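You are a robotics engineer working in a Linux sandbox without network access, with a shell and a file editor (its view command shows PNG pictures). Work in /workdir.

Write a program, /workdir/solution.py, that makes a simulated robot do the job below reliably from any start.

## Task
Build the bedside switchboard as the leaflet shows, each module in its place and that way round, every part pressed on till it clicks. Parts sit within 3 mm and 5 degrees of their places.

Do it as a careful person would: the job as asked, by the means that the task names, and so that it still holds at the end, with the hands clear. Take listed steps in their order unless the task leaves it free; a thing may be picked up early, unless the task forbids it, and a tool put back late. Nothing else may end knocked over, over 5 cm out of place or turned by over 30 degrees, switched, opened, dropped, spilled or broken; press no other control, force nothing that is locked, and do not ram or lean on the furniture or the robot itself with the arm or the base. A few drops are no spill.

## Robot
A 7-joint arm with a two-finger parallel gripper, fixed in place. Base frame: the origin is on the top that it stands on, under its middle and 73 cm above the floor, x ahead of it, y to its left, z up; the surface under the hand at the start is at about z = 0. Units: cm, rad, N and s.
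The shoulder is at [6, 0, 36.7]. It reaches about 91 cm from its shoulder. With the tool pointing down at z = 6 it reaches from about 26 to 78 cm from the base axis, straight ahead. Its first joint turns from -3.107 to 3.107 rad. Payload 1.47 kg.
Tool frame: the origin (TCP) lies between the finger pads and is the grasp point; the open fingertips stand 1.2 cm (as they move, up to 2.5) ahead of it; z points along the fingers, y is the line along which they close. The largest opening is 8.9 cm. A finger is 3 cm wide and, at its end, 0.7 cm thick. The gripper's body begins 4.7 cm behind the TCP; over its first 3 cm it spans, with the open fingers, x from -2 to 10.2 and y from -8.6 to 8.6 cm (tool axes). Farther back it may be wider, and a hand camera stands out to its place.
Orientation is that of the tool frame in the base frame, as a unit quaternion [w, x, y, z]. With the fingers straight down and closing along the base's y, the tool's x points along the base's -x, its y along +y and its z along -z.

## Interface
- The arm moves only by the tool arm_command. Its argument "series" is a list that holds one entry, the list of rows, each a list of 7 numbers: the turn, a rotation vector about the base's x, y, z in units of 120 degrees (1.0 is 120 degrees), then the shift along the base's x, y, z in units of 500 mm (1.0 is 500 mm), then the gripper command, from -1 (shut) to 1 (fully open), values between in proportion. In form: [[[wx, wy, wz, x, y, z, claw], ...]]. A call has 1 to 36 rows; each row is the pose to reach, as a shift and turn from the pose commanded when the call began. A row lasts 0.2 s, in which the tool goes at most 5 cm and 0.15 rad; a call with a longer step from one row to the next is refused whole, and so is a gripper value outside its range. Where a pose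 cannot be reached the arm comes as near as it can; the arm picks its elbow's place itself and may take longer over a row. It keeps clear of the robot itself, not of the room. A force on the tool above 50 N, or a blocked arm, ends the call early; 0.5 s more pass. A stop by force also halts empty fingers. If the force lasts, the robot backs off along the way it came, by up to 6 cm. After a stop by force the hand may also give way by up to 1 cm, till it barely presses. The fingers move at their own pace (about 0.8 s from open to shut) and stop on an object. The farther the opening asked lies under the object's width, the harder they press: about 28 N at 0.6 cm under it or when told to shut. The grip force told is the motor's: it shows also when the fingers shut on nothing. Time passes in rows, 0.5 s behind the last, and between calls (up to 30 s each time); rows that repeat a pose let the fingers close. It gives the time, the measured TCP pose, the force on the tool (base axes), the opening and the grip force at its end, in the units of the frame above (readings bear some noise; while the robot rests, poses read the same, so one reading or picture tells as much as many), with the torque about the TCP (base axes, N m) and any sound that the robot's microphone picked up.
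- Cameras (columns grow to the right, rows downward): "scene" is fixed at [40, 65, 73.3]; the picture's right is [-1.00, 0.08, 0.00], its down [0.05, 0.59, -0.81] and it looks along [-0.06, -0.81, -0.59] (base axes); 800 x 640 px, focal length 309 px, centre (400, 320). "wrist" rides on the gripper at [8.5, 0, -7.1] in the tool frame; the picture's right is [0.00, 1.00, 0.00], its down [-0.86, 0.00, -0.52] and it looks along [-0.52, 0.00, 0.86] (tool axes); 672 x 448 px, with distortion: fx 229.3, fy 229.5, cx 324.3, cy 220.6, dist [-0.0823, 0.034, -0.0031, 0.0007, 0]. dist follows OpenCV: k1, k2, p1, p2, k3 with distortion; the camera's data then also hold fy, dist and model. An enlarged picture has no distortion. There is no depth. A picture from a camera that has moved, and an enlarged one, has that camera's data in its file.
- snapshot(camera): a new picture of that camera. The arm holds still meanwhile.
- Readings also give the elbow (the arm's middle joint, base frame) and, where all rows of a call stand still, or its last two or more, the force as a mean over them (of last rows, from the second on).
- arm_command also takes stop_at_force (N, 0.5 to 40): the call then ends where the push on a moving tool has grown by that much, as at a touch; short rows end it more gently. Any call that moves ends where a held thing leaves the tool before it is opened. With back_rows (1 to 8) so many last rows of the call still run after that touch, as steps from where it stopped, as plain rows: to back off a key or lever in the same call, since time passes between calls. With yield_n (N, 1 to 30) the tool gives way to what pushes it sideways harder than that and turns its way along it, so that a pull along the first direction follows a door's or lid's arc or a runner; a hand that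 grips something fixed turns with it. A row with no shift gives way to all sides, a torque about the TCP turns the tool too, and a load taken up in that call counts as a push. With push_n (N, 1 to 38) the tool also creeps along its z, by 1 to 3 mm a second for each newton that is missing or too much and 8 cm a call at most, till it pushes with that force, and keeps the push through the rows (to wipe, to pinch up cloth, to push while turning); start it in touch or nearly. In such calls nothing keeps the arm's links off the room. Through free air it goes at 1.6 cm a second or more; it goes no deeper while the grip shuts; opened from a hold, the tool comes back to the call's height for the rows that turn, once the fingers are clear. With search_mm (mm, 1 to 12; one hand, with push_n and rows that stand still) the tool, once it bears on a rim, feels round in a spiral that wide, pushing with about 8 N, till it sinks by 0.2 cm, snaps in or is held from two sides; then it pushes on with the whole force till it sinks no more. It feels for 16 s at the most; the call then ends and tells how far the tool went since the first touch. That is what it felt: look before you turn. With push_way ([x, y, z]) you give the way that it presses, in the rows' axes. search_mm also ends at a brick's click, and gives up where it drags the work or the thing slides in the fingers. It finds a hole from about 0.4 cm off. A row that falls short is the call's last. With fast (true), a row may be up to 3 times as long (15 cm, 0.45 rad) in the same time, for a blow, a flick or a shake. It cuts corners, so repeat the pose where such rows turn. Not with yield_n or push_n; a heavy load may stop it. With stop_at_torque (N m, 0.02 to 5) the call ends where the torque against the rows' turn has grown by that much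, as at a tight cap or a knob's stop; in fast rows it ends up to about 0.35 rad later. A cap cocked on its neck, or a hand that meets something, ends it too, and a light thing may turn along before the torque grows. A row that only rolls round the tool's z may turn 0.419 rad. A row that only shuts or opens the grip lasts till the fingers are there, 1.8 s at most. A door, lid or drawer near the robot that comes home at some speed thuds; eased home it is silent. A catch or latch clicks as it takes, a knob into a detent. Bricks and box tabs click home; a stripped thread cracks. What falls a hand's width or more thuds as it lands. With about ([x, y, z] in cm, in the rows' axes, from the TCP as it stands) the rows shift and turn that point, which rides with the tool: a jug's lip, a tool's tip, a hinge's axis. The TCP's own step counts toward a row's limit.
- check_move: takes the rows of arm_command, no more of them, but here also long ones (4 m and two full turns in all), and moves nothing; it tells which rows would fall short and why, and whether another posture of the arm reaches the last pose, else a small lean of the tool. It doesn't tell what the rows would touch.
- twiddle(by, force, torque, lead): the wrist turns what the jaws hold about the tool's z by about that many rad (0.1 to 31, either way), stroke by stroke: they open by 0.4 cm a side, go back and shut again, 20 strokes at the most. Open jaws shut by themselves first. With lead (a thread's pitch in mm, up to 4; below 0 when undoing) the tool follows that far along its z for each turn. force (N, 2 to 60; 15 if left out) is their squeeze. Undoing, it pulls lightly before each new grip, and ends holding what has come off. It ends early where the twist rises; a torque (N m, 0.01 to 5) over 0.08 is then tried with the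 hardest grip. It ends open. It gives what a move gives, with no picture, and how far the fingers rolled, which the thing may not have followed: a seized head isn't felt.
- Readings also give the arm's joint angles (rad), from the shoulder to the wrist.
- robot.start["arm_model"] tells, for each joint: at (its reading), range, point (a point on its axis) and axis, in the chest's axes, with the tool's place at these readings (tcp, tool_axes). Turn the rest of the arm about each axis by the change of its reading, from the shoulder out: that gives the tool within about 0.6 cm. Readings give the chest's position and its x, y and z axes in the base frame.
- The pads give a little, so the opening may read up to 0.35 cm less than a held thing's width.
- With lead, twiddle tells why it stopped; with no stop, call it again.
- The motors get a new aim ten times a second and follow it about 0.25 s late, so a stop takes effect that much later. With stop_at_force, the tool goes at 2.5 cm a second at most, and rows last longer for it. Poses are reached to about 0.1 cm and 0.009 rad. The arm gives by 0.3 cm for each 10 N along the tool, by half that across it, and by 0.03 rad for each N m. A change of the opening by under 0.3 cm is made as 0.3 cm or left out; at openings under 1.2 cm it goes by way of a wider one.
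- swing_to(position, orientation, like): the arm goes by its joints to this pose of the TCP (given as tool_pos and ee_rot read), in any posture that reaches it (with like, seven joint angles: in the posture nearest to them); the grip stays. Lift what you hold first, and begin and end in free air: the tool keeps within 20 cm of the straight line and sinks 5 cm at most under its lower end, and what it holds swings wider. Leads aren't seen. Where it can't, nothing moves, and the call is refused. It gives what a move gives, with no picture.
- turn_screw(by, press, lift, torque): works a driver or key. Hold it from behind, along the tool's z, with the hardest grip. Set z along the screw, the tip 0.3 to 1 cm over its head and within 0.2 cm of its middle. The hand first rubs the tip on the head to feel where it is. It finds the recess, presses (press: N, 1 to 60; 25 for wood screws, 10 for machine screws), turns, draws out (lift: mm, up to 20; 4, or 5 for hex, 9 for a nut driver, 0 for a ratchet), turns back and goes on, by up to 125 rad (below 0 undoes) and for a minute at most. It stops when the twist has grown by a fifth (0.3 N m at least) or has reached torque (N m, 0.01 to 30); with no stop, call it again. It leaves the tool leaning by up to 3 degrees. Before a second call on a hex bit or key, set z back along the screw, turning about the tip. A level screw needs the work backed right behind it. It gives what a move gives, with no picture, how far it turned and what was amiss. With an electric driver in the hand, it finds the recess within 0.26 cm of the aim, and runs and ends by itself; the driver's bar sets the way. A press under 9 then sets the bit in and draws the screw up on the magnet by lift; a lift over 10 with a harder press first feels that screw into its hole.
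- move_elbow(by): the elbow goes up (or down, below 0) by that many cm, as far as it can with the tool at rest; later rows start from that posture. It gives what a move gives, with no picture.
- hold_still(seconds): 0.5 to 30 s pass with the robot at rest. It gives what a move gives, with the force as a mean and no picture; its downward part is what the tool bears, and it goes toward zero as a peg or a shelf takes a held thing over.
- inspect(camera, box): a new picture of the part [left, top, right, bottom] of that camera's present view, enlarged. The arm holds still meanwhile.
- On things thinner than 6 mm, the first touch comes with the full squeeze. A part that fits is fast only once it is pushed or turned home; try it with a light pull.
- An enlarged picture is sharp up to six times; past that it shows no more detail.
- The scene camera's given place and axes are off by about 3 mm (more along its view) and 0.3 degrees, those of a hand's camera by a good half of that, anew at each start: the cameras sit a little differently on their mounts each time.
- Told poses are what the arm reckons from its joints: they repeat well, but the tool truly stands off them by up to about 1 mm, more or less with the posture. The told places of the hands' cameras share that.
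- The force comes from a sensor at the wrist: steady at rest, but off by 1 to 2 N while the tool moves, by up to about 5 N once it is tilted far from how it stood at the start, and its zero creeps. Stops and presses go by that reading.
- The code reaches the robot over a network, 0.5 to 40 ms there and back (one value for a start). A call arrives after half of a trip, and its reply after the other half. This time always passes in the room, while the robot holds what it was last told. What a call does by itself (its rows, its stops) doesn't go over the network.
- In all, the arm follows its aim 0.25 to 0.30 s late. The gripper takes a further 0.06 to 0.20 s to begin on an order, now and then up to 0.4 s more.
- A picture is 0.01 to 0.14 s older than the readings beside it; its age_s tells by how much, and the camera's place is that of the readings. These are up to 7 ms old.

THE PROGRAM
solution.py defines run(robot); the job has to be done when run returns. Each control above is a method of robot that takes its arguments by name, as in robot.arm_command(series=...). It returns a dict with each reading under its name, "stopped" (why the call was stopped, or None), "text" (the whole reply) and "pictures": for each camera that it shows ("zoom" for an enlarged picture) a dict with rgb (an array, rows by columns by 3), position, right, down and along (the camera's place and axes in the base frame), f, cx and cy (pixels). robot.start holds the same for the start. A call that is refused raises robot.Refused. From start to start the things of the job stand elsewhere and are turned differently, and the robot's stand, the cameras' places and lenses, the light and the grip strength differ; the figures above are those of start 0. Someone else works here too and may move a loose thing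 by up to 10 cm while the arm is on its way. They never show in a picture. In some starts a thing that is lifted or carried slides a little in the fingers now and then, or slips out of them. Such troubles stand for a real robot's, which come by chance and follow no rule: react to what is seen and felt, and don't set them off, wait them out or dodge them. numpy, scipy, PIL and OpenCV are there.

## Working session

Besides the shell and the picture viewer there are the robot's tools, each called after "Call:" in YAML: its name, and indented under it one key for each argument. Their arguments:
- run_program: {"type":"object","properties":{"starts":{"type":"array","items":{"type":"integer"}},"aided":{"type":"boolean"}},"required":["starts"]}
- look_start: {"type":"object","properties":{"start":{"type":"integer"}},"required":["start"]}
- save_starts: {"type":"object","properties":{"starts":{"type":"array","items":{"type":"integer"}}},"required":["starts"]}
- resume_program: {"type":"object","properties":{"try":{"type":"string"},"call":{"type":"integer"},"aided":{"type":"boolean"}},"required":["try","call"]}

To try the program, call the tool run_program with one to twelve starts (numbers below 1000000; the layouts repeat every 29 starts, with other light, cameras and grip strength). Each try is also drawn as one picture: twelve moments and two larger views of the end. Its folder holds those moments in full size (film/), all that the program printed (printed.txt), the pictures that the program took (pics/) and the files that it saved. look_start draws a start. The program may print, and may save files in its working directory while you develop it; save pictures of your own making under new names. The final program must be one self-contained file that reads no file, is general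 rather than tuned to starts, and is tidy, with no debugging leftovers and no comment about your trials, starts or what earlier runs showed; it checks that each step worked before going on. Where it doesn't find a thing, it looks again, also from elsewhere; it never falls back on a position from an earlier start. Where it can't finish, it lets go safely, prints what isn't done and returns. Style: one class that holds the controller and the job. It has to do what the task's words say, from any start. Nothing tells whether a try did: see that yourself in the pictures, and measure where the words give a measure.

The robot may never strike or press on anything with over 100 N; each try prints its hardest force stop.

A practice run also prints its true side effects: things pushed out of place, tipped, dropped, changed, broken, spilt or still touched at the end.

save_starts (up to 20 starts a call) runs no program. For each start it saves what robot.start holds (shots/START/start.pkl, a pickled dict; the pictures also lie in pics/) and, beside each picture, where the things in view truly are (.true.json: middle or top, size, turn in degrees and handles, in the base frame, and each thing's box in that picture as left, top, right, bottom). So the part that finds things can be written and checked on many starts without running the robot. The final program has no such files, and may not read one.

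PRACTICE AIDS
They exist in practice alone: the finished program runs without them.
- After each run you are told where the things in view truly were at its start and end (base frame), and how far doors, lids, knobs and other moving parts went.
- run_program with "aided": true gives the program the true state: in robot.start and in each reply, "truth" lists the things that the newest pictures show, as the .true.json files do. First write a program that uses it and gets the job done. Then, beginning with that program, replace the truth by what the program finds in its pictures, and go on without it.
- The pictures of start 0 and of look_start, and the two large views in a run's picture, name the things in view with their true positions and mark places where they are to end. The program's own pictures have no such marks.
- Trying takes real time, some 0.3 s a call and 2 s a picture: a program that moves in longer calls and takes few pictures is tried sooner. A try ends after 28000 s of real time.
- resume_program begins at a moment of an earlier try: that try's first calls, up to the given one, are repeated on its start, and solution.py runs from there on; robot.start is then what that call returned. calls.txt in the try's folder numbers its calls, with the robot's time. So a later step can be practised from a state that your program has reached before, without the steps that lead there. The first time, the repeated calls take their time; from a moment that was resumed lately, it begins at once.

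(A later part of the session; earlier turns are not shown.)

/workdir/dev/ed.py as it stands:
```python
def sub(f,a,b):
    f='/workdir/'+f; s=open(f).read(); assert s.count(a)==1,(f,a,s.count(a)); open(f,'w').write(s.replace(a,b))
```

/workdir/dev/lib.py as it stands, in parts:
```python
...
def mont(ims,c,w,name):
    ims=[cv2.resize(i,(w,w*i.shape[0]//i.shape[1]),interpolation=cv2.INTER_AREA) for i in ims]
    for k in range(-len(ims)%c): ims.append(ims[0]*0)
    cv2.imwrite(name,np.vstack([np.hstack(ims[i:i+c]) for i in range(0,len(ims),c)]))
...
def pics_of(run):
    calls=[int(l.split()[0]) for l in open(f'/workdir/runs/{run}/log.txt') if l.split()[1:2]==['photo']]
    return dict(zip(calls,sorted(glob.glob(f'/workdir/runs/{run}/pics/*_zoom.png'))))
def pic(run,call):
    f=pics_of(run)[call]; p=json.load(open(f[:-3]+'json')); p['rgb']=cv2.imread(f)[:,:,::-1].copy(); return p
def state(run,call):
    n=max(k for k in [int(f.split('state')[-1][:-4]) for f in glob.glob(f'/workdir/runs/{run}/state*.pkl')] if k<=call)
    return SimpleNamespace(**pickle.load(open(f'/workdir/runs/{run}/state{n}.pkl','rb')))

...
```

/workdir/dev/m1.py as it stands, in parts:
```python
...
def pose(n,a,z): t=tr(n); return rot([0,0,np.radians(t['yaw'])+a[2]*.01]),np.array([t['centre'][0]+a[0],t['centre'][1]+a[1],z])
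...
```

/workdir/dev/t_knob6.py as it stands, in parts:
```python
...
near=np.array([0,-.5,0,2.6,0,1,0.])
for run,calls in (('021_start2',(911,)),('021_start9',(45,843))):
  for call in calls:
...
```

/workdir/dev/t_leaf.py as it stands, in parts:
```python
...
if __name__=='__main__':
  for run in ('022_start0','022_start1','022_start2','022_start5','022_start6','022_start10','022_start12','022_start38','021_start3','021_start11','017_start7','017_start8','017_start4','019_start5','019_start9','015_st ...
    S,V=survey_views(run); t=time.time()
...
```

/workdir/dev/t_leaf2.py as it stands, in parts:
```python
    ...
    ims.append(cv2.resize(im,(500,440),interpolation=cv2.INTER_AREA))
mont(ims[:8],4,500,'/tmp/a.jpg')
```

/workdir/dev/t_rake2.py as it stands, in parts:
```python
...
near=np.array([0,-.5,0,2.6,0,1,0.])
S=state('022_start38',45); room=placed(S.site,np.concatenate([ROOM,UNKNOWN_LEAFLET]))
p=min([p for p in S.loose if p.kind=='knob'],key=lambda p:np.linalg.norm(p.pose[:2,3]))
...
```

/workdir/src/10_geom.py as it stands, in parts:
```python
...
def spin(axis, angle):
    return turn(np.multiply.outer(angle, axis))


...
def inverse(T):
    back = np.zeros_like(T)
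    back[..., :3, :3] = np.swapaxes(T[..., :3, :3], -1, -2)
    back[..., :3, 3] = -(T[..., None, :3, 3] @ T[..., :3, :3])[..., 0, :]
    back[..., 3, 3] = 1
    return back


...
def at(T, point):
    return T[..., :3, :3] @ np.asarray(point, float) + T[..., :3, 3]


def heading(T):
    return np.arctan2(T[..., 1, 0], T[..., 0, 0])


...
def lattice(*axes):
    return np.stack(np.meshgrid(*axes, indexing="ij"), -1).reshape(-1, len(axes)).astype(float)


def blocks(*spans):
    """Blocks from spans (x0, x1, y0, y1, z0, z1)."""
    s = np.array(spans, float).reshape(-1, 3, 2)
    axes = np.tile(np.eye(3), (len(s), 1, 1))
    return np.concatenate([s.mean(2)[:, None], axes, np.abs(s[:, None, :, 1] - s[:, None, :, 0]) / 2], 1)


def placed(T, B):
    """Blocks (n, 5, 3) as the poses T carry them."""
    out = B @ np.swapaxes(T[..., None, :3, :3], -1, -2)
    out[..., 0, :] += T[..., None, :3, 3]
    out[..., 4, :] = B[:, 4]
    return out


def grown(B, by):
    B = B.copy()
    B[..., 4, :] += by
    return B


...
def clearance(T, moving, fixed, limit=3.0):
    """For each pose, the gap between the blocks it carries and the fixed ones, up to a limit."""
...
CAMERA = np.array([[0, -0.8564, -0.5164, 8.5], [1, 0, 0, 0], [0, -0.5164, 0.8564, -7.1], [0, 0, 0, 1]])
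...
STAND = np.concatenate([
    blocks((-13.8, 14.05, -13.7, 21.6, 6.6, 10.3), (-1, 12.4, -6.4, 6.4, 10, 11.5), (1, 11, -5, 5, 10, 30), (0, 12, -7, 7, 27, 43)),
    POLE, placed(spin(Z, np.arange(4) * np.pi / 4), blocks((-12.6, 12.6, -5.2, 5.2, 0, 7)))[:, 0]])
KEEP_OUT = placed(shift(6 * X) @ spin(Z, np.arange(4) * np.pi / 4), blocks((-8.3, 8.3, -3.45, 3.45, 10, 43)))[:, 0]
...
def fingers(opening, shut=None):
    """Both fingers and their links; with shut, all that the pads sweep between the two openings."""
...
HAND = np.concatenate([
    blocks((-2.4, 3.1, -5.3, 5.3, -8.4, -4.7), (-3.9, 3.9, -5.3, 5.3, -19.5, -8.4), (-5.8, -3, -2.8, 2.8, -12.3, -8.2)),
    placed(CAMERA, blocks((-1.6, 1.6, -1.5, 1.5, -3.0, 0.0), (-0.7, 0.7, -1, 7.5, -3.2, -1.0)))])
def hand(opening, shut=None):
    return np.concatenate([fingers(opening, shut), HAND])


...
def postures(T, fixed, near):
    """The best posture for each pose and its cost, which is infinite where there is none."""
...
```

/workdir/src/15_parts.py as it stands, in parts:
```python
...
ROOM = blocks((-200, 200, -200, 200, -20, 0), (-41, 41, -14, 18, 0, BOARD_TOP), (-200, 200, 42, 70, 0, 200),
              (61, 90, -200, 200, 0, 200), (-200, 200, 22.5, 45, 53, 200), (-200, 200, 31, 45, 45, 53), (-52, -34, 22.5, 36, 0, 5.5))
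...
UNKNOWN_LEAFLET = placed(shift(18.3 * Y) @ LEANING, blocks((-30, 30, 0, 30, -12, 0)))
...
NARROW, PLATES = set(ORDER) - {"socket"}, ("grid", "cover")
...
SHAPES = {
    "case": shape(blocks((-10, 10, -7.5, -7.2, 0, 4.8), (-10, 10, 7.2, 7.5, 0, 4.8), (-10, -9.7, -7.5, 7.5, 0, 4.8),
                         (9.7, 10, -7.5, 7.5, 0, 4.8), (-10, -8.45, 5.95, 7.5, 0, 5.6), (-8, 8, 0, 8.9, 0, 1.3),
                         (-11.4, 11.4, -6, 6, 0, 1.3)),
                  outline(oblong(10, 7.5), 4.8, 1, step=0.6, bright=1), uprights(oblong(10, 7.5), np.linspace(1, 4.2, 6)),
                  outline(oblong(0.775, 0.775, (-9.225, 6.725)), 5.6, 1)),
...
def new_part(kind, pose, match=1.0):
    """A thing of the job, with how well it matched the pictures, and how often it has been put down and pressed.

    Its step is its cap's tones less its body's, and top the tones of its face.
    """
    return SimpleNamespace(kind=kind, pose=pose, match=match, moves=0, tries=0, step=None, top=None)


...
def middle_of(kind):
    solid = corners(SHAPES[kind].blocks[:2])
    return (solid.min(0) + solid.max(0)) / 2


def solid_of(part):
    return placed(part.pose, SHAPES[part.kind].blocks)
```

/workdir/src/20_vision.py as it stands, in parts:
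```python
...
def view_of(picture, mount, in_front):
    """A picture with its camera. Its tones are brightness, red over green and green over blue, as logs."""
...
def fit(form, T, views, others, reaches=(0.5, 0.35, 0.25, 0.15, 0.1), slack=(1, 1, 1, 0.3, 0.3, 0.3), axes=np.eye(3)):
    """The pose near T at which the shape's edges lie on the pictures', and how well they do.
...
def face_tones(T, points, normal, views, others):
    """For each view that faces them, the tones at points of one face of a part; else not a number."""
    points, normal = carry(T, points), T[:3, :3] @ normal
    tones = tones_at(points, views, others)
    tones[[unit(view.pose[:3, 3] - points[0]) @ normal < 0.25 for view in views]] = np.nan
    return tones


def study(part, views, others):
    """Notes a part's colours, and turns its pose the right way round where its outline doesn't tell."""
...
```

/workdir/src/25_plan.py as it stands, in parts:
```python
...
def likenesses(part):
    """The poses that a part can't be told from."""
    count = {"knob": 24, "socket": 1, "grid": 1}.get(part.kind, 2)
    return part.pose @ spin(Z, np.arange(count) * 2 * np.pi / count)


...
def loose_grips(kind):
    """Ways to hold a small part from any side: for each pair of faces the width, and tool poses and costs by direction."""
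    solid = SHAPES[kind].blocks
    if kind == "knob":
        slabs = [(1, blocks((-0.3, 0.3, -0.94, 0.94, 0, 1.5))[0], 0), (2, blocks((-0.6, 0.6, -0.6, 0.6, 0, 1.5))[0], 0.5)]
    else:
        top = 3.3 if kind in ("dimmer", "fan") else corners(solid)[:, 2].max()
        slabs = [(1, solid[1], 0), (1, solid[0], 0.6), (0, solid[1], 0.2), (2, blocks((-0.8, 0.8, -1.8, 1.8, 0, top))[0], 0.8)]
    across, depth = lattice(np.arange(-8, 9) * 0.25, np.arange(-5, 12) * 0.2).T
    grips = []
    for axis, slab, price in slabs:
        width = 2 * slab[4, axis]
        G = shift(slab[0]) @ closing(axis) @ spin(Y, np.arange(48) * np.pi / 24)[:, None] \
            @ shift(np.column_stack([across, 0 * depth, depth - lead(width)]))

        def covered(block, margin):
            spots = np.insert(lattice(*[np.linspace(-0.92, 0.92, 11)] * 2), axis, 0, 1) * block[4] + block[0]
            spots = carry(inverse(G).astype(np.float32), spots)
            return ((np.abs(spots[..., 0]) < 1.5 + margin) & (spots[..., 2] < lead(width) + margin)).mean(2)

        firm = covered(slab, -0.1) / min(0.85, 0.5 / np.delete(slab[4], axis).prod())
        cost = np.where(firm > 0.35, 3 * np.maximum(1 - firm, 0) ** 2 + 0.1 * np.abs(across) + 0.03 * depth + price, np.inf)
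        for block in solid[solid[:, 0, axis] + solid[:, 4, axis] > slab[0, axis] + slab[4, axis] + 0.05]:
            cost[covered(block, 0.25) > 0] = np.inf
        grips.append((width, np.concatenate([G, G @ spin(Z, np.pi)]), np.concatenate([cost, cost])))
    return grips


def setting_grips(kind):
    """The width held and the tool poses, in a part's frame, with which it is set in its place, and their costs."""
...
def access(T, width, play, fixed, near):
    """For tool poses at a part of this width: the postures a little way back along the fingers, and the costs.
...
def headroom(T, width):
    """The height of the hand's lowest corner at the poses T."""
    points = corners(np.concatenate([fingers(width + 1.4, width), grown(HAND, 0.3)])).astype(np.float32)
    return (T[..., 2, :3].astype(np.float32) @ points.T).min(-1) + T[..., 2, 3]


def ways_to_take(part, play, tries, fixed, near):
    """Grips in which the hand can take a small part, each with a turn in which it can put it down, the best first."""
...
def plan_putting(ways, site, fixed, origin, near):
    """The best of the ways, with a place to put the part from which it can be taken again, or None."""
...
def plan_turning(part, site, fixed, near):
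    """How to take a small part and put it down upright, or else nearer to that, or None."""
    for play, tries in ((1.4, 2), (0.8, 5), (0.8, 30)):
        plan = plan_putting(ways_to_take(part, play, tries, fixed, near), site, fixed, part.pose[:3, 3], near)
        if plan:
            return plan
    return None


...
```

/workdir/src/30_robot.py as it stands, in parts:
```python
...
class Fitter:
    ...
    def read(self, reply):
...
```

```bash
cd /workdir/dev; cat > t_knob7.py <<'EOF'
from lib import *
import lib,re
near=np.array([0,-.5,0,2.6,0,1,0.])
for run,call in (('022_start38',45),('021_start9',45)):
    S=state(run,call); room=placed(S.site,np.concatenate([ROOM,UNKNOWN_LEAFLET]))
    p=min([p for p in S.loose if p.kind=='knob'],key=lambda p:np.linalg.norm(p.pose[:2,3]))
    fixed=np.concatenate([room]+[solid_of(o) for o in S.loose+S.built if o is not p])
    middle = at(p.pose, middle_of(p.kind)); R=S.site[:3,:3]
    print(run,at(inverse(S.site),middle),R.T@p.pose[:3,2],middle)
    src=open('/workdir/src/25_plan.py').read()
    for nd,ac,dp in ((48,0.25,0.2),(96,0.25,0.2),(144,0.25,0.2),(96,0.25,0.1)):
        s=src.replace('np.arange(48) * np.pi / 24',f'np.arange({nd}) * np.pi / {nd//2}').replace('np.arange(-5, 12) * 0.2',f'np.arange({round(-1/dp)}, {round(2.4/dp)}) * {dp}')
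        exec(s,globals())
        for play,tries in ((0.8,5),(0.8,30)):
            t=time.time(); w=ways_to_take(p,play,tries,fixed,near); pl=plan_putting(w,S.site,fixed,p.pose[:3,3],near)
            print(nd,dp,play,tries,len(w),None if not pl else (round(pl.cost,1),R.T@(pl.pose@pl.grip)[:3,2],pl.rest[2,2].round(2)),round(time.time()-t,1))
EOF
timeout 500 python3 t_knob7.py
```

```text
022_start38 [-19.13 -15.23   0.9 ] [ 0.02 -1.   -0.  ] [16.39  8.69  0.9 ]
48 0.2 0.8 5 0 None 1.4
48 0.2 0.8 30 0 None 1.2
96 0.2 0.8 5 0 None 2.4
96 0.2 0.8 30 0 None 2.0
144 0.2 0.8 5 0 None 3.2
144 0.2 0.8 30 0 None 3.1
96 0.1 0.8 5 0 None 4.3
96 0.1 0.8 30 0 None 4.4
021_start9 [-19.08 -15.21   0.9 ] [ 0.02 -1.   -0.  ] [16.41  8.7   0.9 ]
48 0.2 0.8 5 0 None 1.3
48 0.2 0.8 30 0 None 1.1
96 0.2 0.8 5 0 None 2.1
96 0.2 0.8 30 0 None 2.1
144 0.2 0.8 5 0 None 3.5
144 0.2 0.8 30 0 None 3.1
96 0.1 0.8 5 0 None 4.3
96 0.1 0.8 30 0 None 3.7
```

```bash
cd /workdir; grep -n -i "rake\|knob" runs/022_start38/log.txt | head -60; cat runs/022_start38/printed.txt | head -30; cat dev/log_tail.py
```

```text
55:   stock knob [  3.16 -13.32   2.45] up 1.00 m 0.79
56:   stock knob [-19.13 -15.23   0.9 ] up -0.00 m 0.65
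65:45 95.8 grip<rake<rearrange  [ 0.01 -0.01 20.96] w 0.0 F [ 0.1  0.2 -0.1]   
66:46 100.3 <genexpr><travel<rake  [-20.4  -11.96   8.03] w 0.0 F [ 0.   0.5 -0.3]   
67:47 102.9 approach<rake<rearrange {'stop_at_force': 6} [-21.59 -14.8    4.  ] w 0.0 F [ 0.1  0.3 -0.4]   
68:48 104.7 rake<rearrange<<genexpr> {'stop_at_force': 8} [-20.09 -14.79   4.09] w 0.0 F [-0.2  0.5 -0.1]   STOP stopped in row 6: the force on the tool changed by as much as was asked; the commanded pose now lies on the ro
69:49 106.1 withdraw<rake<rearrange  [-18.89 -12.01   8.16] w 0.0 F [-0.1  0.5 -0.4]   
78:   stock knob [-18.39 -15.13   0.9 ] up -0.00 m 0.67
80:58 144.7 <genexpr><travel<rake  [-8.48 -3.13 16.44] w 0.0 F [-0.1  0.5 -0.1]   
81:59 146.0 <genexpr><travel<rake  [-19.65 -11.87   8.05] w 0.0 F [-0.3  0.3 -0.2]   
82:60 148.5 approach<rake<rearrange {'stop_at_force': 6} [-20.82 -14.73   3.98] w 0.0 F [-0.2  0.  -0.2]   
83:61 150.4 rake<rearrange<<genexpr> {'stop_at_force': 8} [-19.38 -14.72   4.16] w 0.0 F [-1.5  1.   3.3]   STOP stopped in row 6: the force on the tool changed by as much as was asked; the commanded pose now lies on the ro
84:62 151.7 withdraw<rake<rearrange  [-18.15 -11.91   8.11] w 0.0 F [-0.5  0.2 -0.2]   
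93:   stock knob [-18.06 -14.89   0.9 ] up 0.00 m 0.65
95:71 190.9 <genexpr><travel<rake  [-8.41 -8.88 16.27] w 0.0 F [ 0.   0.1 -0.6]   
96:72 192.2 <genexpr><travel<rake  [-17.49 -14.07   7.59] w 0.0 F [-0.1  0.5 -0.2]   
97:73 194.8 approach<rake<rearrange {'stop_at_force': 6} [-20.27 -15.26   3.62] w 0.0 F [ 0.2  0.3 -0.2]   
98:74 196.7 rake<rearrange<<genexpr> {'stop_at_force': 8} [-18.85 -15.26   3.68] w 0.0 F [-0.3  0.3 -0.2]   STOP stopped in row 7: the force on the tool changed by as much as was asked; the commanded pose now lies on the ro
99:75 198.1 withdraw<rake<rearrange  [-16.04 -14.07   7.66] w 0.0 F [-0.3  0.2 -0.2]   
108:   stock knob [-17.78 -14.81   0.9 ] up 0.00 m 0.60
110:84 231.2 <genexpr><travel<rake  [-5.4  -5.61 15.58] w 0.0 F [ 0.1  0.5 -0.2]   
111:85 232.6 <genexpr><travel<rake  [-17.2  -14.01   7.58] w 0.0 F [-0.2  0.  -0.4]   
112:86 235.2 approach<rake<rearrange {'stop_at_force': 6} [-20.03 -15.16   3.63] w 0.0 F [ 0.   0.2 -0.1]   
113:87 237.1 rake<rearrange<<genexpr> {'stop_at_force': 8} [-18.45 -15.15   3.7 ] w 0.0 F [ 0.   0.2 -0.2]   STOP stopped in row 7: the force on the tool changed by as much as was asked; the commanded pose now lies on the ro
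114:88 238.5 withdraw<rake<rearrange  [-15.7  -13.94   7.71] w 0.0 F [-0.1  0.4 -0.5]   
124:   stock knob [-17.42 -14.98   0.99] up -0.01 m 0.71
582:== step 13 knob call 486 cpu 176
593:   confirm knob [  3.24 -13.38   2.45] up 1.00 m 0.59 moved [ 0.01 -0.1   0.  ] True err [ 0.01 -0.14 -0.05] tilt 0/0 yaw -132/3.0
600:   hold knob [ 0.13  0.02 -0.22] [ 0.    0.09 -0.  ] err [ 0.16 -0.3   0.15] tilt 5/0 yaw -45/60.0
607:== step 14 knob call 507 cpu 177
612:!!  the knob can't be reached
613:== step 14 knob call 510 cpu 193
625:   stock knob [-17.4  -15.03   0.9 ] up 0.00 m 0.77
627:521 975.6 grip<rake<rearrange  [-7.74 -7.29 16.96] w 0.0 F [ 0.4  0.1 -0.7]   
628:522 977.4 <genexpr><travel<rake  [-16.58 -14.25   8.02] w 0.0 F [ 0.7 -0.1 -0.4]   
629:523 980.0 approach<rake<rearrange {'stop_at_force': 6} [-19.3  -15.31   4.  ] w 0.0 F [ 0.6  0.1 -0.4]   
630:524 982.0 rake<rearrange<<genexpr> {'stop_at_force': 8} [-17.66 -15.36   4.04] w 0.0 F [ 0.4  0.2 -0.2]   STOP stopped in row 7: the force on the tool changed by as much as was asked; the commanded pose now lies on the ro
631:525 983.3 withdraw<rake<rearrange  [-14.79 -14.16   8.08] w 0.0 F [ 0.7  0.  -0.2]   
646:   stock knob [-17.1  -14.98   0.94] up 0.99 m 0.64
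652:   confirm knob [-17.   -15.04   0.94] up 0.99 m 0.61 moved [ 0.03 -0.12 -0.  ] True err [0.03 0.01 0.04] tilt 8/90 yaw -45/163.0
658:!!  the knob slipped out of the fingers
659:== step 14 knob call 547 cpu 222
672:   stock knob [-32.45   9.83   2.6 ] up -0.00 m 0.74
677:   confirm knob [-32.31   9.76   2.6 ] up -0.00 m 0.66 moved [ 0.03 -0.15  0.  ] True err [ 0.07 -0.12  0.  ] tilt 90/87 yaw -72/-170.0
690:   confirm knob [22.04 -7.94  2.45] up 1.00 m 0.55 moved [0.26 0.33 0.  ] True err [-0.06 -0.21 -0.05] tilt 0/0 yaw 60/80.0
697:   hold knob [ 0.01  0.04 -0.22] [ 0.   -0.07 -0.  ] err [ 0.23 -0.31  0.19] tilt 4/0 yaw -45/140.0
what seemed the switch is the blank
the knob can't be reached
the knob slipped out of the fingers
the switchboard is built
sim 1096 calls 587


import pickle, time, traceback
NAMES={'surface case':'case','grid frame':'grid','cover plate':'cover','indicator module':'indicator','white switch module':'switch','dimmer module':'dimmer','fan regulator module':'fan','three-pin module':'socket','red switch module':'red','charger module':'charger','blank module':'blank','small knob':'knob'}
np.set_printoptions(suppress=True, precision=2, linewidth=200)
_log=open('log.txt','w',buffering=1)
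def say(*a): print(*a,file=_log)
class Spy:
    def __init__(s,robot): s.r=robot; s.n=0; s.start=robot.start; s.Refused=robot.Refused; s.truth=[]; s.f=None; s.states={}
    def __getattr__(s,name):
        def call(**k):
            s.n+=1
            fr=sys._getframe(1); who=[]
            for _ in range(12):
                if fr is None or fr.f_code.co_name in('work','run'): break
                if fr.f_code.co_name not in who+['glide','swing','<listcomp>','inner']: who.append(fr.f_code.co_name)
                fr=fr.f_back
            try: r=getattr(s.r,name)(**k)
            except s.Refused as e:
                s.n-=1; say('  ',name,'<'.join(who[:3]),'REFUSED',str(e)[:200],s.f.joints,np.array(k.get('like',0)))
                if name=='swing_to':
                    T=arm(np.array([k['like']]))[0][0]; s.n+=1
                    try: say('   CHECK',s.r.check_move(series=[[[*(rotation_vector(T@inverse(s.f.pose))/np.radians(120)).tolist(),*((T-s.f.pose)[:3,3]/50).tolist(),0.0]]])['text'][:400].replace('\n',' '))
                    except s.Refused as e2: s.n-=1; say('   CHECK refused',str(e2)[:100])
                raise
            if r.get('truth'): s.truth=[t for t in r['truth'] if t['name'] in NAMES and 'size' in t]
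            if name=='inspect': say(s.n,'photo','<'.join(who[1:3]),k['box']); return r
            f=s.f; p=np.array(r['tool_pos'])
            if f is not None and f.site is not None: p=at(inverse(f.site),p)
            o={a:b for a,b in k.items() if a not in('series','position','orientation','like','push_way')}
            dq=''
            if name=='swing_to': d=np.abs(np.array(r['joint angles'])-k['like']).max(); dq=f'dq {d:.2f}' if d>.1 else ''
            heard=r['text'].partition('heard:')[2].split('\n')[0]
            say(s.n,f"{r['time']:.1f}",'<'.join(who[:3]),o or '',p,'w',r['gripper_width'],'F',np.array(r['ft_force']),dq,'HEARD'+heard if heard else '',('STOP '+r['stopped'][:110]) if r['stopped'] else '')
            return r
        return call
def err(spy,kind,T):
    c=[t for t in spy.truth if NAMES[t['name']]==kind]
    if not c: return ''
    s=corners(SHAPES[kind].blocks); m=at(T,(s.min(0)+s.max(0))/2); t=min(c,key=lambda t:np.linalg.norm(t['centre']-m))
    return f"err {m-t['centre']} tilt {np.degrees(np.arccos(np.clip(T[2,2],-1,1))):.0f}/{t['tilt']} yaw {np.degrees(heading(T)):.0f}/{t['yaw']}"
class Dev(Fitter):
    def where(s,p): return f"{p.kind} {at(inverse(s.site),at(p.pose,middle_of(p.kind)))} up {p.pose[2,2]:.2f} m {p.match:.2f}"
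    def take_stock(s,views,span,least):
        old=list(s.loose); super().take_stock(views,span,least)
        for p in s.loose:
            if not any(p is o for o in old) or span is WHOLE: say('   stock',s.where(p))
        say('   missing',s.missing())
    def search_work(s):
        super().search_work(); say('   on work',[s.where(p) for p in s.loose if s.over_work(p)])
    def confirm(s,p,v):
        b=p.pose; r=super().confirm(p,v); say('   confirm',s.where(p),'moved',(p.pose-b)[:3,3],r,err(s.robot,p.kind,p.pose)); return r
    def check_hold(s):
        h=s.hold; super().check_hold()
        say('   hold',s.held.kind,(s.hold-h)[:3,3],rotation_vector(s.hold@inverse(h)),err(s.robot,s.held.kind,s.pose@s.hold))
    def check_work(s):
        b=s.seat; super().check_work(); say('   seat',(s.seat-b)[:3,3],round(heading(s.seat)-heading(b),4),err(s.robot,'case',s.built[0].pose))
    def do_step(s):
        say('== step',len(STEPS_OF_LEAFLET)-len(s.steps),s.steps[0][0],'call',s.robot.n,'cpu',round(time.process_time()))
        pickle.dump({k:v for k,v in s.__dict__.items() if k not in('robot','reply')},open(f'state{s.robot.n}.pkl','wb'))
        try: super().do_step()
        except RuntimeError as e: say('!! ',e); raise
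        except Exception: say(traceback.format_exc()); raise
def run(robot):
    spy=Spy(robot); f=spy.f=Dev(spy)
    try: f.work()
    except Exception: say(traceback.format_exc()); print(traceback.format_exc()[-600:])
    print('sim',round(f.reply['time']),'calls',spy.n)
```

```bash
cd /workdir/dev; cat > t_knob8.py <<'EOF'
from lib import *
near=np.array([0,-.5,0,2.6,0,1,0.])
S=state('022_start38',45); room=placed(S.site,np.concatenate([ROOM,UNKNOWN_LEAFLET]))
p=min([p for p in S.loose if p.kind=='knob'],key=lambda p:np.linalg.norm(p.pose[:2,3]))
fixed=np.concatenate([room]+[solid_of(o) for o in S.loose+S.built if o is not p]); R=S.site[:3,:3]
print(np.degrees(heading(S.site)),S.site[:3,3])
src=open('/workdir/src/25_plan.py').read()
exec(src.replace('np.arange(48) * np.pi / 24','np.arange(96) * np.pi / 48'),globals())
for g in (0,1):
  width,G,price=loose_grips('knob')[g]
  T=(likenesses(p)[:12,None]@G[np.isfinite(price)]).reshape(-1,4,4); pr=np.tile(price[np.isfinite(price)],12); k=(T[:,2,2]<-0.3)&(headroom(T,width)>0.1); T=T[k]; pr=pr[k]
  mv=np.concatenate([fingers(width+0.8,width),HAND])
  f=lambda B: np.concatenate([clearance(t,mv,B) for t in np.array_split(T,len(T)//1000+1)])
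  a=f(STAND); b=f(fixed); k=f(KEEP_OUT); m=np.minimum(np.minimum(a,b),k); o=np.argsort(-m)[:300]; c=postures(T[o],fixed,near)[1]
  print('grip',g,len(T))
  n=0
  for i,cc in zip(o,c):
    if n<6 or (np.isfinite(cc) and n<12): n+=1; print(R.T@T[i,:3,2],R.T@T[i,:3,0],'stand',a[i].round(2),'fixed',b[i].round(2),'keep',k[i].round(2),cc.round(1),pr[i].round(1),access(T[i:i+1],width,0.8,fixed,near)[1])
EOF
timeout 500 python3 t_knob8.py; ls ../runs/022_start38/ ../runs/022_start38/film | head -40
```

```text
-45.05878977332467 [40.69  5.9   0.  ]
grip 0 1568
[ 0.02 -0.83 -0.56] [ 0.01 -0.56  0.83] stand 0.11 fixed -0.03 keep 3.0 2.5 1.1 [inf]
[ 0.02 -0.83 -0.56] [ 0.01 -0.56  0.83] stand 0.2 fixed -0.03 keep 3.0 2.4 1.1 [inf]
[ 0.02 -0.83 -0.56] [ 0.01 -0.56  0.83] stand 0.2 fixed -0.03 keep 3.0 2.5 1.1 [inf]
[ 0.02 -0.83 -0.56] [ 0.01 -0.56  0.83] stand 0.2 fixed -0.03 keep 3.0 2.4 1.1 [inf]
[-0.  0. -1.] [-0.02  1.    0.  ] stand -0.1 fixed -0.09 keep -0.1 inf 0.0 [inf]
[-0.  0. -1.] [-0.02  1.    0.  ] stand -0.1 fixed -0.09 keep -0.1 inf 0.0 [inf]
[ 0.02 -0.87 -0.5 ] [ 0.01 -0.5   0.87] stand 0.43 fixed -0.12 keep 3.0 2.4 1.1 [inf]
[ 0.02 -0.87 -0.5 ] [ 0.01 -0.5   0.87] stand 0.55 fixed -0.12 keep 3.0 2.4 1.1 [inf]
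[ 0.02 -0.87 -0.5 ] [ 0.01 -0.5   0.87] stand 0.56 fixed -0.12 keep 3.0 2.4 1.2 [inf]
[ 0.02 -0.87 -0.5 ] [ 0.01 -0.5   0.87] stand 0.56 fixed -0.12 keep 3.0 2.4 1.1 [inf]
[ 0.02 -0.79 -0.61] [ 0.01 -0.61  0.79] stand -0.16 fixed 0.07 keep 3.0 2.5 1.1 [inf]
[ 0.02 -0.79 -0.61] [ 0.01 -0.61  0.79] stand -0.16 fixed 0.07 keep 3.0 2.4 1.1 [inf]
grip 1 17736
[-0.  0. -1.] [ 1.    0.02 -0.  ] stand -0.1 fixed -0.1 keep -0.1 inf 1.5 [inf]
[-0.  0. -1.] [ 1.    0.02 -0.  ] stand -0.1 fixed -0.1 keep -0.1 inf 1.8 [inf]
[-0.  0. -1.] [ 1.    0.02 -0.  ] stand -0.1 fixed -0.1 keep -0.1 inf 1.7 [inf]
[-0.  0. -1.] [ 1.    0.02 -0.  ] stand -0.1 fixed -0.1 keep -0.1 inf 0.9 [inf]
[-0.  0. -1.] [ 1.    0.02 -0.  ] stand -0.1 fixed -0.1 keep -0.1 inf 1.3 [inf]
[-0.  0. -1.] [ 1.    0.02 -0.  ] stand -0.1 fixed -0.1 keep -0.1 inf 1.8 [inf]
../runs/022_start38/:
calls.txt
film
film.png
log.txt
pics
printed.txt
solution.py
state116.pkl
state157.pkl
state175.pkl
state204.pkl
state223.pkl
state263.pkl
state307.pkl
state325.pkl
state343.pkl
state386.pkl
state40.pkl
state427.pkl
state445.pkl
state463.pkl
state486.pkl
state507.pkl
state510.pkl
state547.pkl

../runs/022_start38/film:
00_0s.png
01_22s.png
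02_96s.png
03_145s.png
04_202s.png
05_293s.png
06_386s.png
07_480s.png
08_594s.png
09_732s.png
10_903s.png
11_1096s.png
```

```bash
cd /workdir/dev; python3 - <<'EOF'
from ed import sub
sub('src/25_plan.py','''    across, depth = lattice(np.arange(-8, 9) * 0.25, np.arange(-5, 12) * 0.2).T
    grips = []
''','''    across, depth = lattice(np.arange(-8, 9) * 0.25, np.arange(-5, 12) * 0.2).T
    directions, grips = np.linspace(0, 2 * np.pi, 96 if kind == "knob" else 48, endpoint=False), []
''')
sub('src/25_plan.py','spin(Y, np.arange(48) * np.pi / 24)[:, None]','spin(Y, directions)[:, None]')
sub('src/25_plan.py','''    for play, tries in ((1.4, 2), (0.8, 5), (0.8, 30)):
        plan = plan_putting(ways_to_take(part, play, tries, fixed, near), site, fixed, part.pose[:3, 3], near)
''','''    for play, tries, grazing in ((1.4, 2, 0), (0.8, 5, 0), (0.8, 30, 0), (0.8, 30, 0.15)):
        plan = plan_putting(ways_to_take(part, play, tries, grown(fixed, -grazing), near), site, fixed, part.pose[:3, 3], near)
''')
EOF
cat > t_knob7.py <<'EOF'
from lib import *
near=np.array([0,-.5,0,2.6,0,1,0.])
for run,call in (('022_start38',45),('021_start9',45),('022_start38',507)):
    S=state(run,call); room=placed(S.site,np.concatenate([ROOM,UNKNOWN_LEAFLET]))
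    p=min([p for p in S.loose if p.kind=='knob'],key=lambda p:np.linalg.norm(p.pose[:2,3]))
    fixed=np.concatenate([room]+[solid_of(o) for o in S.loose+S.built if o is not p])
    middle = at(p.pose, middle_of(p.kind)); R=S.site[:3,:3]
    print(run,at(inverse(S.site),middle),R.T@p.pose[:3,2],middle)
    t=time.time(); pl=plan_turning(p,S.site,fixed,near)
    print(None if not pl else (round(pl.cost,1),R.T@(pl.pose@pl.grip)[:3,2],pl.rest[2,2].round(2)),round(time.time()-t,1))
EOF
timeout 500 python3 t_knob7.py; sed -n 199,215p ../runs/022_start38/log.txt | head -0; grep -n "^19[0-9] \|^20[0-4] \|hold\|!!" ../runs/022_start38/log.txt | sed -n 1,40p
```

```text
022_start38 [-19.13 -15.23   0.9 ] [ 0.02 -1.   -0.  ] [16.39  8.69  0.9 ]
(np.float64(9.2), array([ 0.02, -0.83, -0.56]), np.float64(0.0)) 8.2
021_start9 [-19.08 -15.21   0.9 ] [ 0.02 -1.   -0.  ] [16.41  8.7   0.9 ]
(np.float64(9.2), array([ 0.02, -0.83, -0.56]), np.float64(0.0)) 8.1
022_start38 [-17.42 -14.98   0.99] [ 0.31 -0.95 -0.01] [17.78  7.65  0.99]
None 8.8
136:107 photo check_hold<set_in [42, 166, 608, 378]
137:   hold grid [ 0.02  0.01 -0.03] [ 0. -0. -0.] err [ 0.1  -0.03 -0.03] tilt 0/0 yaw -45/-44.0
187:152 photo check_hold<set_in [253, 200, 394, 306]
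188:   hold indicator [-0.1  -0.02  0.13] [ 0. -0. -0.] err [ 0.1  -0.05 -0.13] tilt 0/0 yaw -45/-45.0
208:169 photo check_hold<set_in [252, 199, 392, 306]
209:   hold switch [-0.06  0.05  0.03] [ 0. -0. -0.] err [ 0.08 -0.11 -0.11] tilt 0/0 yaw -45/-45.0
233:190 425.0 withdraw<put<rearrange  [ 31.   -23.46   7.6 ] w 5.74 F [ 0.1  0.3 -0.4]   
234:191 426.3 grip<pick<do_step  [ 30.93 -23.47   7.58] w 6.0 F [ 0.2  0.2 -0.4]   
235:192 428.5 <genexpr><travel<pick  [ 26.58 -22.08   9.93] w 6.0 F [ 0.4  0.1 -0.5]   
236:193 photo pick<do_step [255, 169, 393, 278]
238:194 431.2 approach<pick<do_step {'stop_at_force': 6} [ 26.55 -22.17   4.83] w 6.0 F [ 0.2  0.2 -0.3]   
239:195 432.9 pick<do_step  [ 26.58 -22.21   4.87] w 4.48 F [0.1 0.1 0.2]   
240:196 434.2 withdraw<pick<do_step  [ 26.55 -22.16   9.34] w 4.48 F [-0.1  0.1 -0.5]   
241:197 435.6 <genexpr><travel<hover  [15.42 -5.22 19.03] w 4.48 F [ 0.3  0.  -0.2] dq 0.11  
242:198 437.1 <genexpr><travel<hover  [-0.64  3.47 15.52] w 4.48 F [ 0.2 -0.1 -0.3] dq 0.30  
243:199 photo check_hold<set_in [256, 214, 389, 319]
244:   hold blank [-0.03  0.09  0.07] [0. 0. 0.] err [  0.58 -14.82   8.83] tilt 0/0 yaw -45/-45.0
245:!!  what seemed the switch is the blank
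246:200 438.3 <genexpr><travel<put  [15.26 -4.87 19.31] w 4.48 F [ 0.7 -0.4 -0.5]   
247:201 440.2 <genexpr><travel<put  [ 26.49 -21.94   9.95] w 4.48 F [ 0.2 -0.2 -0.5]   
248:202 443.6 put<recover {'stop_at_force': 3} [ 26.71 -22.18   4.85] w 4.48 F [0.3 0.  0.1]   STOP stopped in row 11: the force on the tool changed by as much as was asked; the commanded pose now lies on the r
249:203 445.5 let_go<put<recover  [ 26.77 -22.27   4.87] w 5.74 F [ 0.1  0.1 -0.1]   
250:204 446.9 withdraw<put<recover  [ 26.69 -22.35  10.  ] w 5.74 F [ 0.1 -0.3 -0.1]   
266:217 photo check_hold<set_in [259, 215, 391, 320]
267:   hold switch [-0.03  0.02  0.08] [0.   0.01 0.  ] err [ 0.01 -0.09 -0.09] tilt 1/0 yaw -45/-45.0
312:257 photo check_hold<set_in [257, 214, 390, 319]
313:   hold switch [-0.08  0.07  0.07] [0. 0. 0.] err [-0.03 -0.04 -0.09] tilt 0/0 yaw -45/135.0
363:301 photo check_hold<set_in [257, 214, 391, 325]
364:   hold dimmer [-0.05  0.1   0.06] [0. 0. 0.] err [ 0.   -0.16 -0.05] tilt 0/0 yaw -45/135.0
385:319 photo check_hold<set_in [259, 213, 393, 324]
386:   hold fan [ 0.04 -0.04  0.07] [ 0.  0. -0.] err [-0.04 -0.1  -0.08] tilt 0/0 yaw -45/-45.0
407:337 photo check_hold<set_in [252, 188, 396, 321]
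408:   hold socket [0.01 0.04 0.03] [ 0.   -0.01  0.  ] err [ 0.06 -0.12 -0.09] tilt 1/0 yaw -45/-45.0
456:380 photo check_hold<set_in [257, 214, 391, 319]
457:   hold red [-0.02  0.05  0.06] [0.   0.01 0.  ] err [ 0.02 -0.11 -0.12] tilt 1/0 yaw -45/-45.0
503:421 photo check_hold<set_in [257, 214, 390, 319]
504:   hold switch [-0.1   0.03  0.05] [0. 0. 0.] err [-0.03 -0.11 -0.04] tilt 0/0 yaw -45/135.0
525:439 photo check_hold<set_in [257, 215, 390, 317]
526:   hold charger [-0.04  0.05  0.12] [0.   0.01 0.  ] err [ 0.01 -0.03 -0.09] tilt 1/0 yaw -45/-45.0
547:457 photo check_hold<set_in [257, 214, 390, 317]
```

```bash
cd /workdir/dev; cat > t_hold4.py <<'EOF'
from lib import *
import re
ims=[];rows=[]
for d in sorted(glob.glob('/workdir/runs/02[12]_*')+glob.glob('/workdir/runs/017_*')):
    run=d.split('/')[-1]
    if not os.path.exists(d+'/log.txt'): continue
    L=open(d+'/log.txt').read().split('\n'); P=pics_of(run); step=None
    for i,l in enumerate(L):
        if l.startswith('== step'): step=l.split()[3]
        if ' photo check_hold' in l and step in('switch','blank'):
            call=int(l.split()[0])
            if call not in P: continue
            rows.append((run,call,step))
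print(len(rows)); pickle.dump(rows,open('/tmp/rows.pkl','wb'))
for run,call,step in rows:
    if run in('022_start38','022_start5','022_start12','022_start1'):
        im=pic(run,call)['rgb'][:,:,::-1].copy(); im=cv2.resize(im,(400,320)); cv2.putText(im,f'{run[4:]} {call} {step}',(5,20),0,.6,(0,0,255),2); ims.append(im)
mont(ims,6,330,'/tmp/a.jpg')
EOF
rm -f /tmp/*.jpg; python3 t_hold4.py
```

```text
78
```

View /tmp/a.jpg

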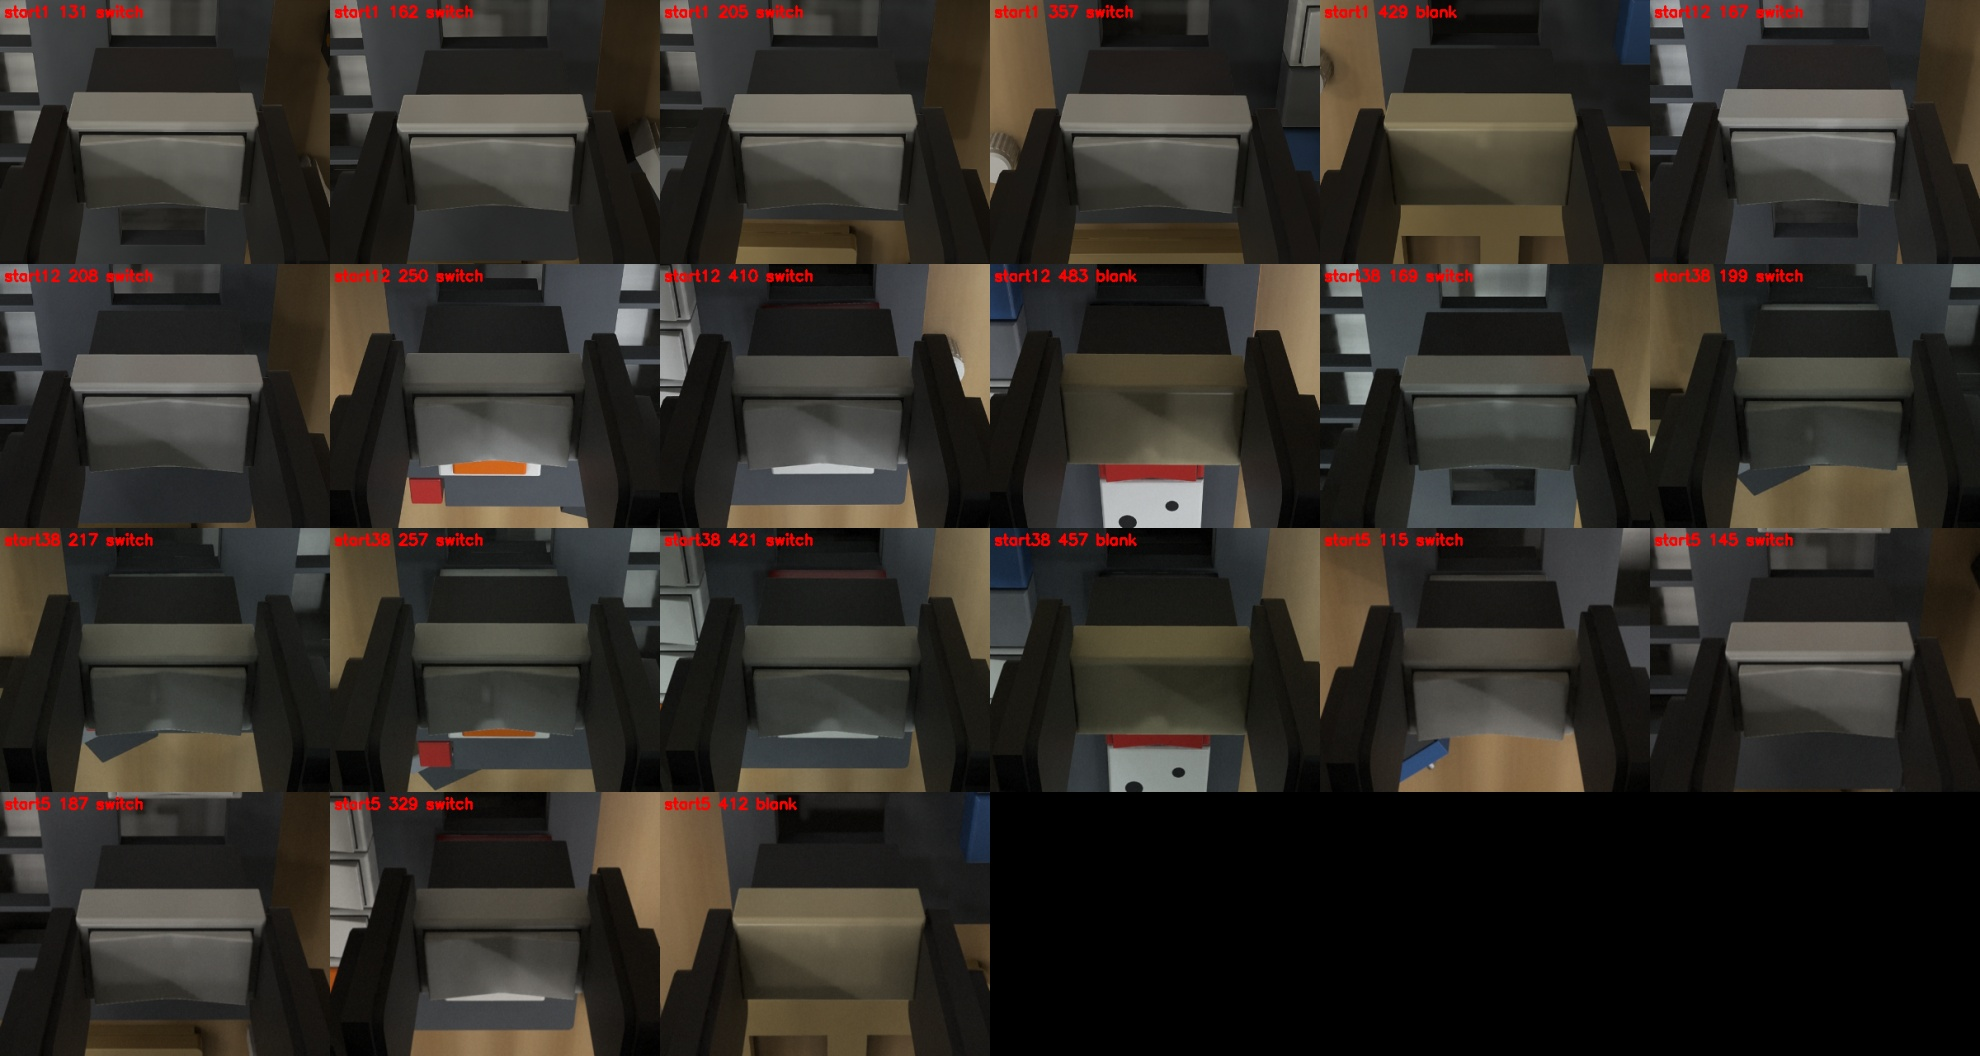

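```bash
cd /workdir/dev; cat > t_hold5.py <<'EOF'
from lib import *
out={}
def seam(T,views):
    res=[]
    for s in (-1,1):
        pts=lattice(s*np.arange(0.55,1.06,0.03),[-1.4,-0.7,0,0.7,1.4],[3.3])
        t=face_tones(T,pts,Z,views,blocks())[...,0].reshape(len(views),-1,5).mean(2)
        res.append(np.median(t,1)-t.min(1))
    return np.array(res)
for d in sorted(glob.glob('/workdir/runs/02[12]_*')):
    run=d.split('/')[-1]
    if not os.path.exists(d+'/log.txt'): continue
    L=open(d+'/log.txt').read().split('\n'); P=pics_of(run); step=None
    for i,l in enumerate(L):
        if l.startswith('== step'): step=l.split()[3]
        if ' photo check_hold' in l and step in NARROW:
            call=int(l.split()[0])
            if call not in P: continue
            S=state(run,call); p=pic(run,call); tool=view_of(p,np.eye(4),blocks()).told@inverse(CAMERA); v=view_of(p,S.mount,placed(tool,hand(4.48)[:-2]))
            w,G,_=setting_grips(step); T=tool@inverse(G[0])
            T,m=max([fit(SHAPES[step],tool@inverse(g),[v],blocks(),(0.6,0.45,0.3,0.2,0.15,0.1),(0.1,0.05,0.3,0.002,0.01,0.002),tool[:3,:3]) for g in G],key=lambda f:f[1])
            part=new_part(step,T); study(part,[v],blocks())
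            sm=np.nanmax(seam(T,[v]))
            out.setdefault(step,[]).append([m,sm,*(part.step if part.step is not None else [np.nan]*3)])
for k,v in out.items():
    v=np.array(v); print(k,len(v)); print(np.nanpercentile(v,[0,10,50,90,100],axis=0))
EOF
timeout 550 python3 t_hold5.py 2>&1 | grep -v Warn
```

```text
  sm=np.nanmax(seam(T,[v]))
indicator 12
[[ 0.17  0.01 -0.32 -0.02  0.  ]
 [ 0.2   0.05  0.04 -0.    0.04]
 [ 0.72  0.31  1.05  0.02  0.05]
 [ 0.79  0.45  1.15  0.12  0.15]
 [ 0.8   0.48  1.19  0.15  0.21]]
switch 48
[[ 0.02  0.01 -1.44 -0.36 -0.45]
 [ 0.25  0.07  0.08 -0.03  0.01]
 [ 0.76  1.18  0.96  0.02  0.05]
 [ 0.81  1.34  1.1   0.04  0.07]
 [ 0.84  1.4   1.18  0.16  0.22]]
dimmer 12
[[ 0.09  0.05 -0.34 -0.   -0.03]
 [ 0.2   0.05  0.05 -0.   -0.01]
 [ 0.81  0.08  0.57  0.01  0.  ]
 [ 0.85  0.14  0.63  0.03  0.03]
 [ 0.85  0.17  0.65  0.04  0.03]]
fan 12
[[ 0.2   0.01  0.01 -0.28 -0.33]
 [ 0.32  0.03  0.39 -0.26 -0.32]
 [ 0.85  0.09  0.49 -0.18 -0.29]
 [ 0.91  0.1   0.51 -0.01 -0.02]
 [ 0.91  0.13  0.51  0.01  0.01]]
red 12
[[ 0.15  0.05  0.01 -0.14 -0.27]
 [ 0.32  0.07  0.13  0.01  0.  ]
 [ 0.88  0.8   0.27  0.82  0.05]
 [ 0.92  0.9   0.34  0.92  0.07]
 [ 0.94  0.92  0.45  1.    0.07]]
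charger 10
[[ 0.35  0.04 -0.27 -0.13 -0.23]
 [ 0.51  0.04 -0.22  0.02 -0.04]
 [ 0.9   0.08 -0.08  0.07  0.08]
 [ 0.95  0.44  0.39  0.15  0.17]
 [ 0.95  1.19  0.93  0.18  0.19]]
blank 10
[[ 0.17  0.06  0.09 -0.   -0.  ]
 [ 0.27  0.08  0.32  0.04  0.06]
 [ 0.78  0.11  0.95  0.08  0.22]
 [ 0.84  0.26  1.05  0.11  0.23]
 [ 0.86  0.27  1.07  0.15  0.24]]
```

```bash
cd /workdir/dev; sed -i 's/out.setdefault(step,\[\]).append(\(.*\))$/(out.setdefault(step,[]).append(\1) if m>0.6 else print("low",run,call,round(m,2),end="; "))/' t_hold5.py; timeout 550 python3 t_hold5.py 2>&1 | grep -v Warn; for r in 021_start9 021_start3 022_start6; do grep -c photo ../runs/$r/log.txt; ls ../runs/$r/pics/*zoom.png | wc -l; done
```

```text
  sm=np.nanmax(seam(T,[v]))
low 021_start11 130 0.34; low 021_start11 203 0.4; low 021_start11 348 0.31; low 021_start11 610 0.19; low 021_start11 673 0.31; low 021_start11 782 0.35; low 021_start11 868 0.59; low 021_start11 921 0.33; low 021_start2 164 0.17; low 021_start2 195 0.34; low 021_start2 242 0.17; low 021_start2 341 0.02; low 021_start2 365 0.04; low 021_start2 443 0.3; low 021_start2 517 0.44; low 021_start2 692 0.27; low 021_start2 722 0.27; low 021_start2 770 0.52; low 021_start2 831 0.28; low 021_start9 194 0.19; low 021_start9 212 0.23; low 021_start9 252 0.37; low 021_start9 302 0.26; low 021_start9 419 0.09; low 021_start9 460 0.2; low 021_start9 619 0.15; low 021_start9 660 0.21; low 021_start9 679 0.35; low 021_start9 767 0.17; switch 36
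[[ 0.65  1.04  0.91 -0.04  0.01]
 [ 0.7   1.08  0.93 -0.03  0.03]
 [ 0.78  1.23  1.01  0.03  0.05]
 [ 0.81  1.35  1.1   0.04  0.07]
 [ 0.84  1.4   1.18  0.04  0.08]]
red 10
[[ 0.8   0.07  0.12 -0.14 -0.27]
 [ 0.84  0.63  0.18  0.58 -0.02]
 [ 0.9   0.8   0.28  0.83  0.05]
 [ 0.92  0.91  0.35  0.93  0.07]
 [ 0.94  0.92  0.45  1.    0.07]]
indicator 9
[[ 0.7   0.12  0.97 -0.01  0.  ]
 [ 0.71  0.19  0.97  0.    0.03]
 [ 0.74  0.4   1.13  0.02  0.05]
 [ 0.79  0.46  1.16  0.03  0.05]
 [ 0.8   0.48  1.19  0.03  0.06]]
dimmer 9
[[ 0.79  0.05  0.47 -0.   -0.01]
 [ 0.8   0.05  0.51  0.   -0.01]
 [ 0.82  0.08  0.57  0.01  0.01]
 [ 0.85  0.14  0.63  0.04  0.03]
 [ 0.85  0.17  0.65  0.04  0.03]]
fan 9
[[ 0.82  0.04  0.39 -0.28 -0.33]
 [ 0.84  0.04  0.43 -0.27 -0.32]
 [ 0.88  0.09  0.49 -0.21 -0.3 ]
 [ 0.91  0.11  0.51 -0.16 -0.26]
 [ 0.91  0.13  0.51 -0.14 -0.24]]
charger 7
[[ 0.74  0.04 -0.27  0.04 -0.02]
 [ 0.82  0.04 -0.24  0.05 -0.01]
 [ 0.93  0.05 -0.12  0.09  0.11]
 [ 0.95  0.12  0.01  0.16  0.17]
 [ 0.95  0.12  0.01  0.18  0.19]]
blank 7
[[0.74 0.08 0.92 0.07 0.2 ]
 [0.75 0.09 0.93 0.07 0.2 ]
 [0.8  0.11 0.98 0.08 0.22]
 [0.85 0.26 1.06 0.1  0.23]
 [0.86 0.26 1.07 0.11 0.24]]
289
289
173
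173
213
213
```

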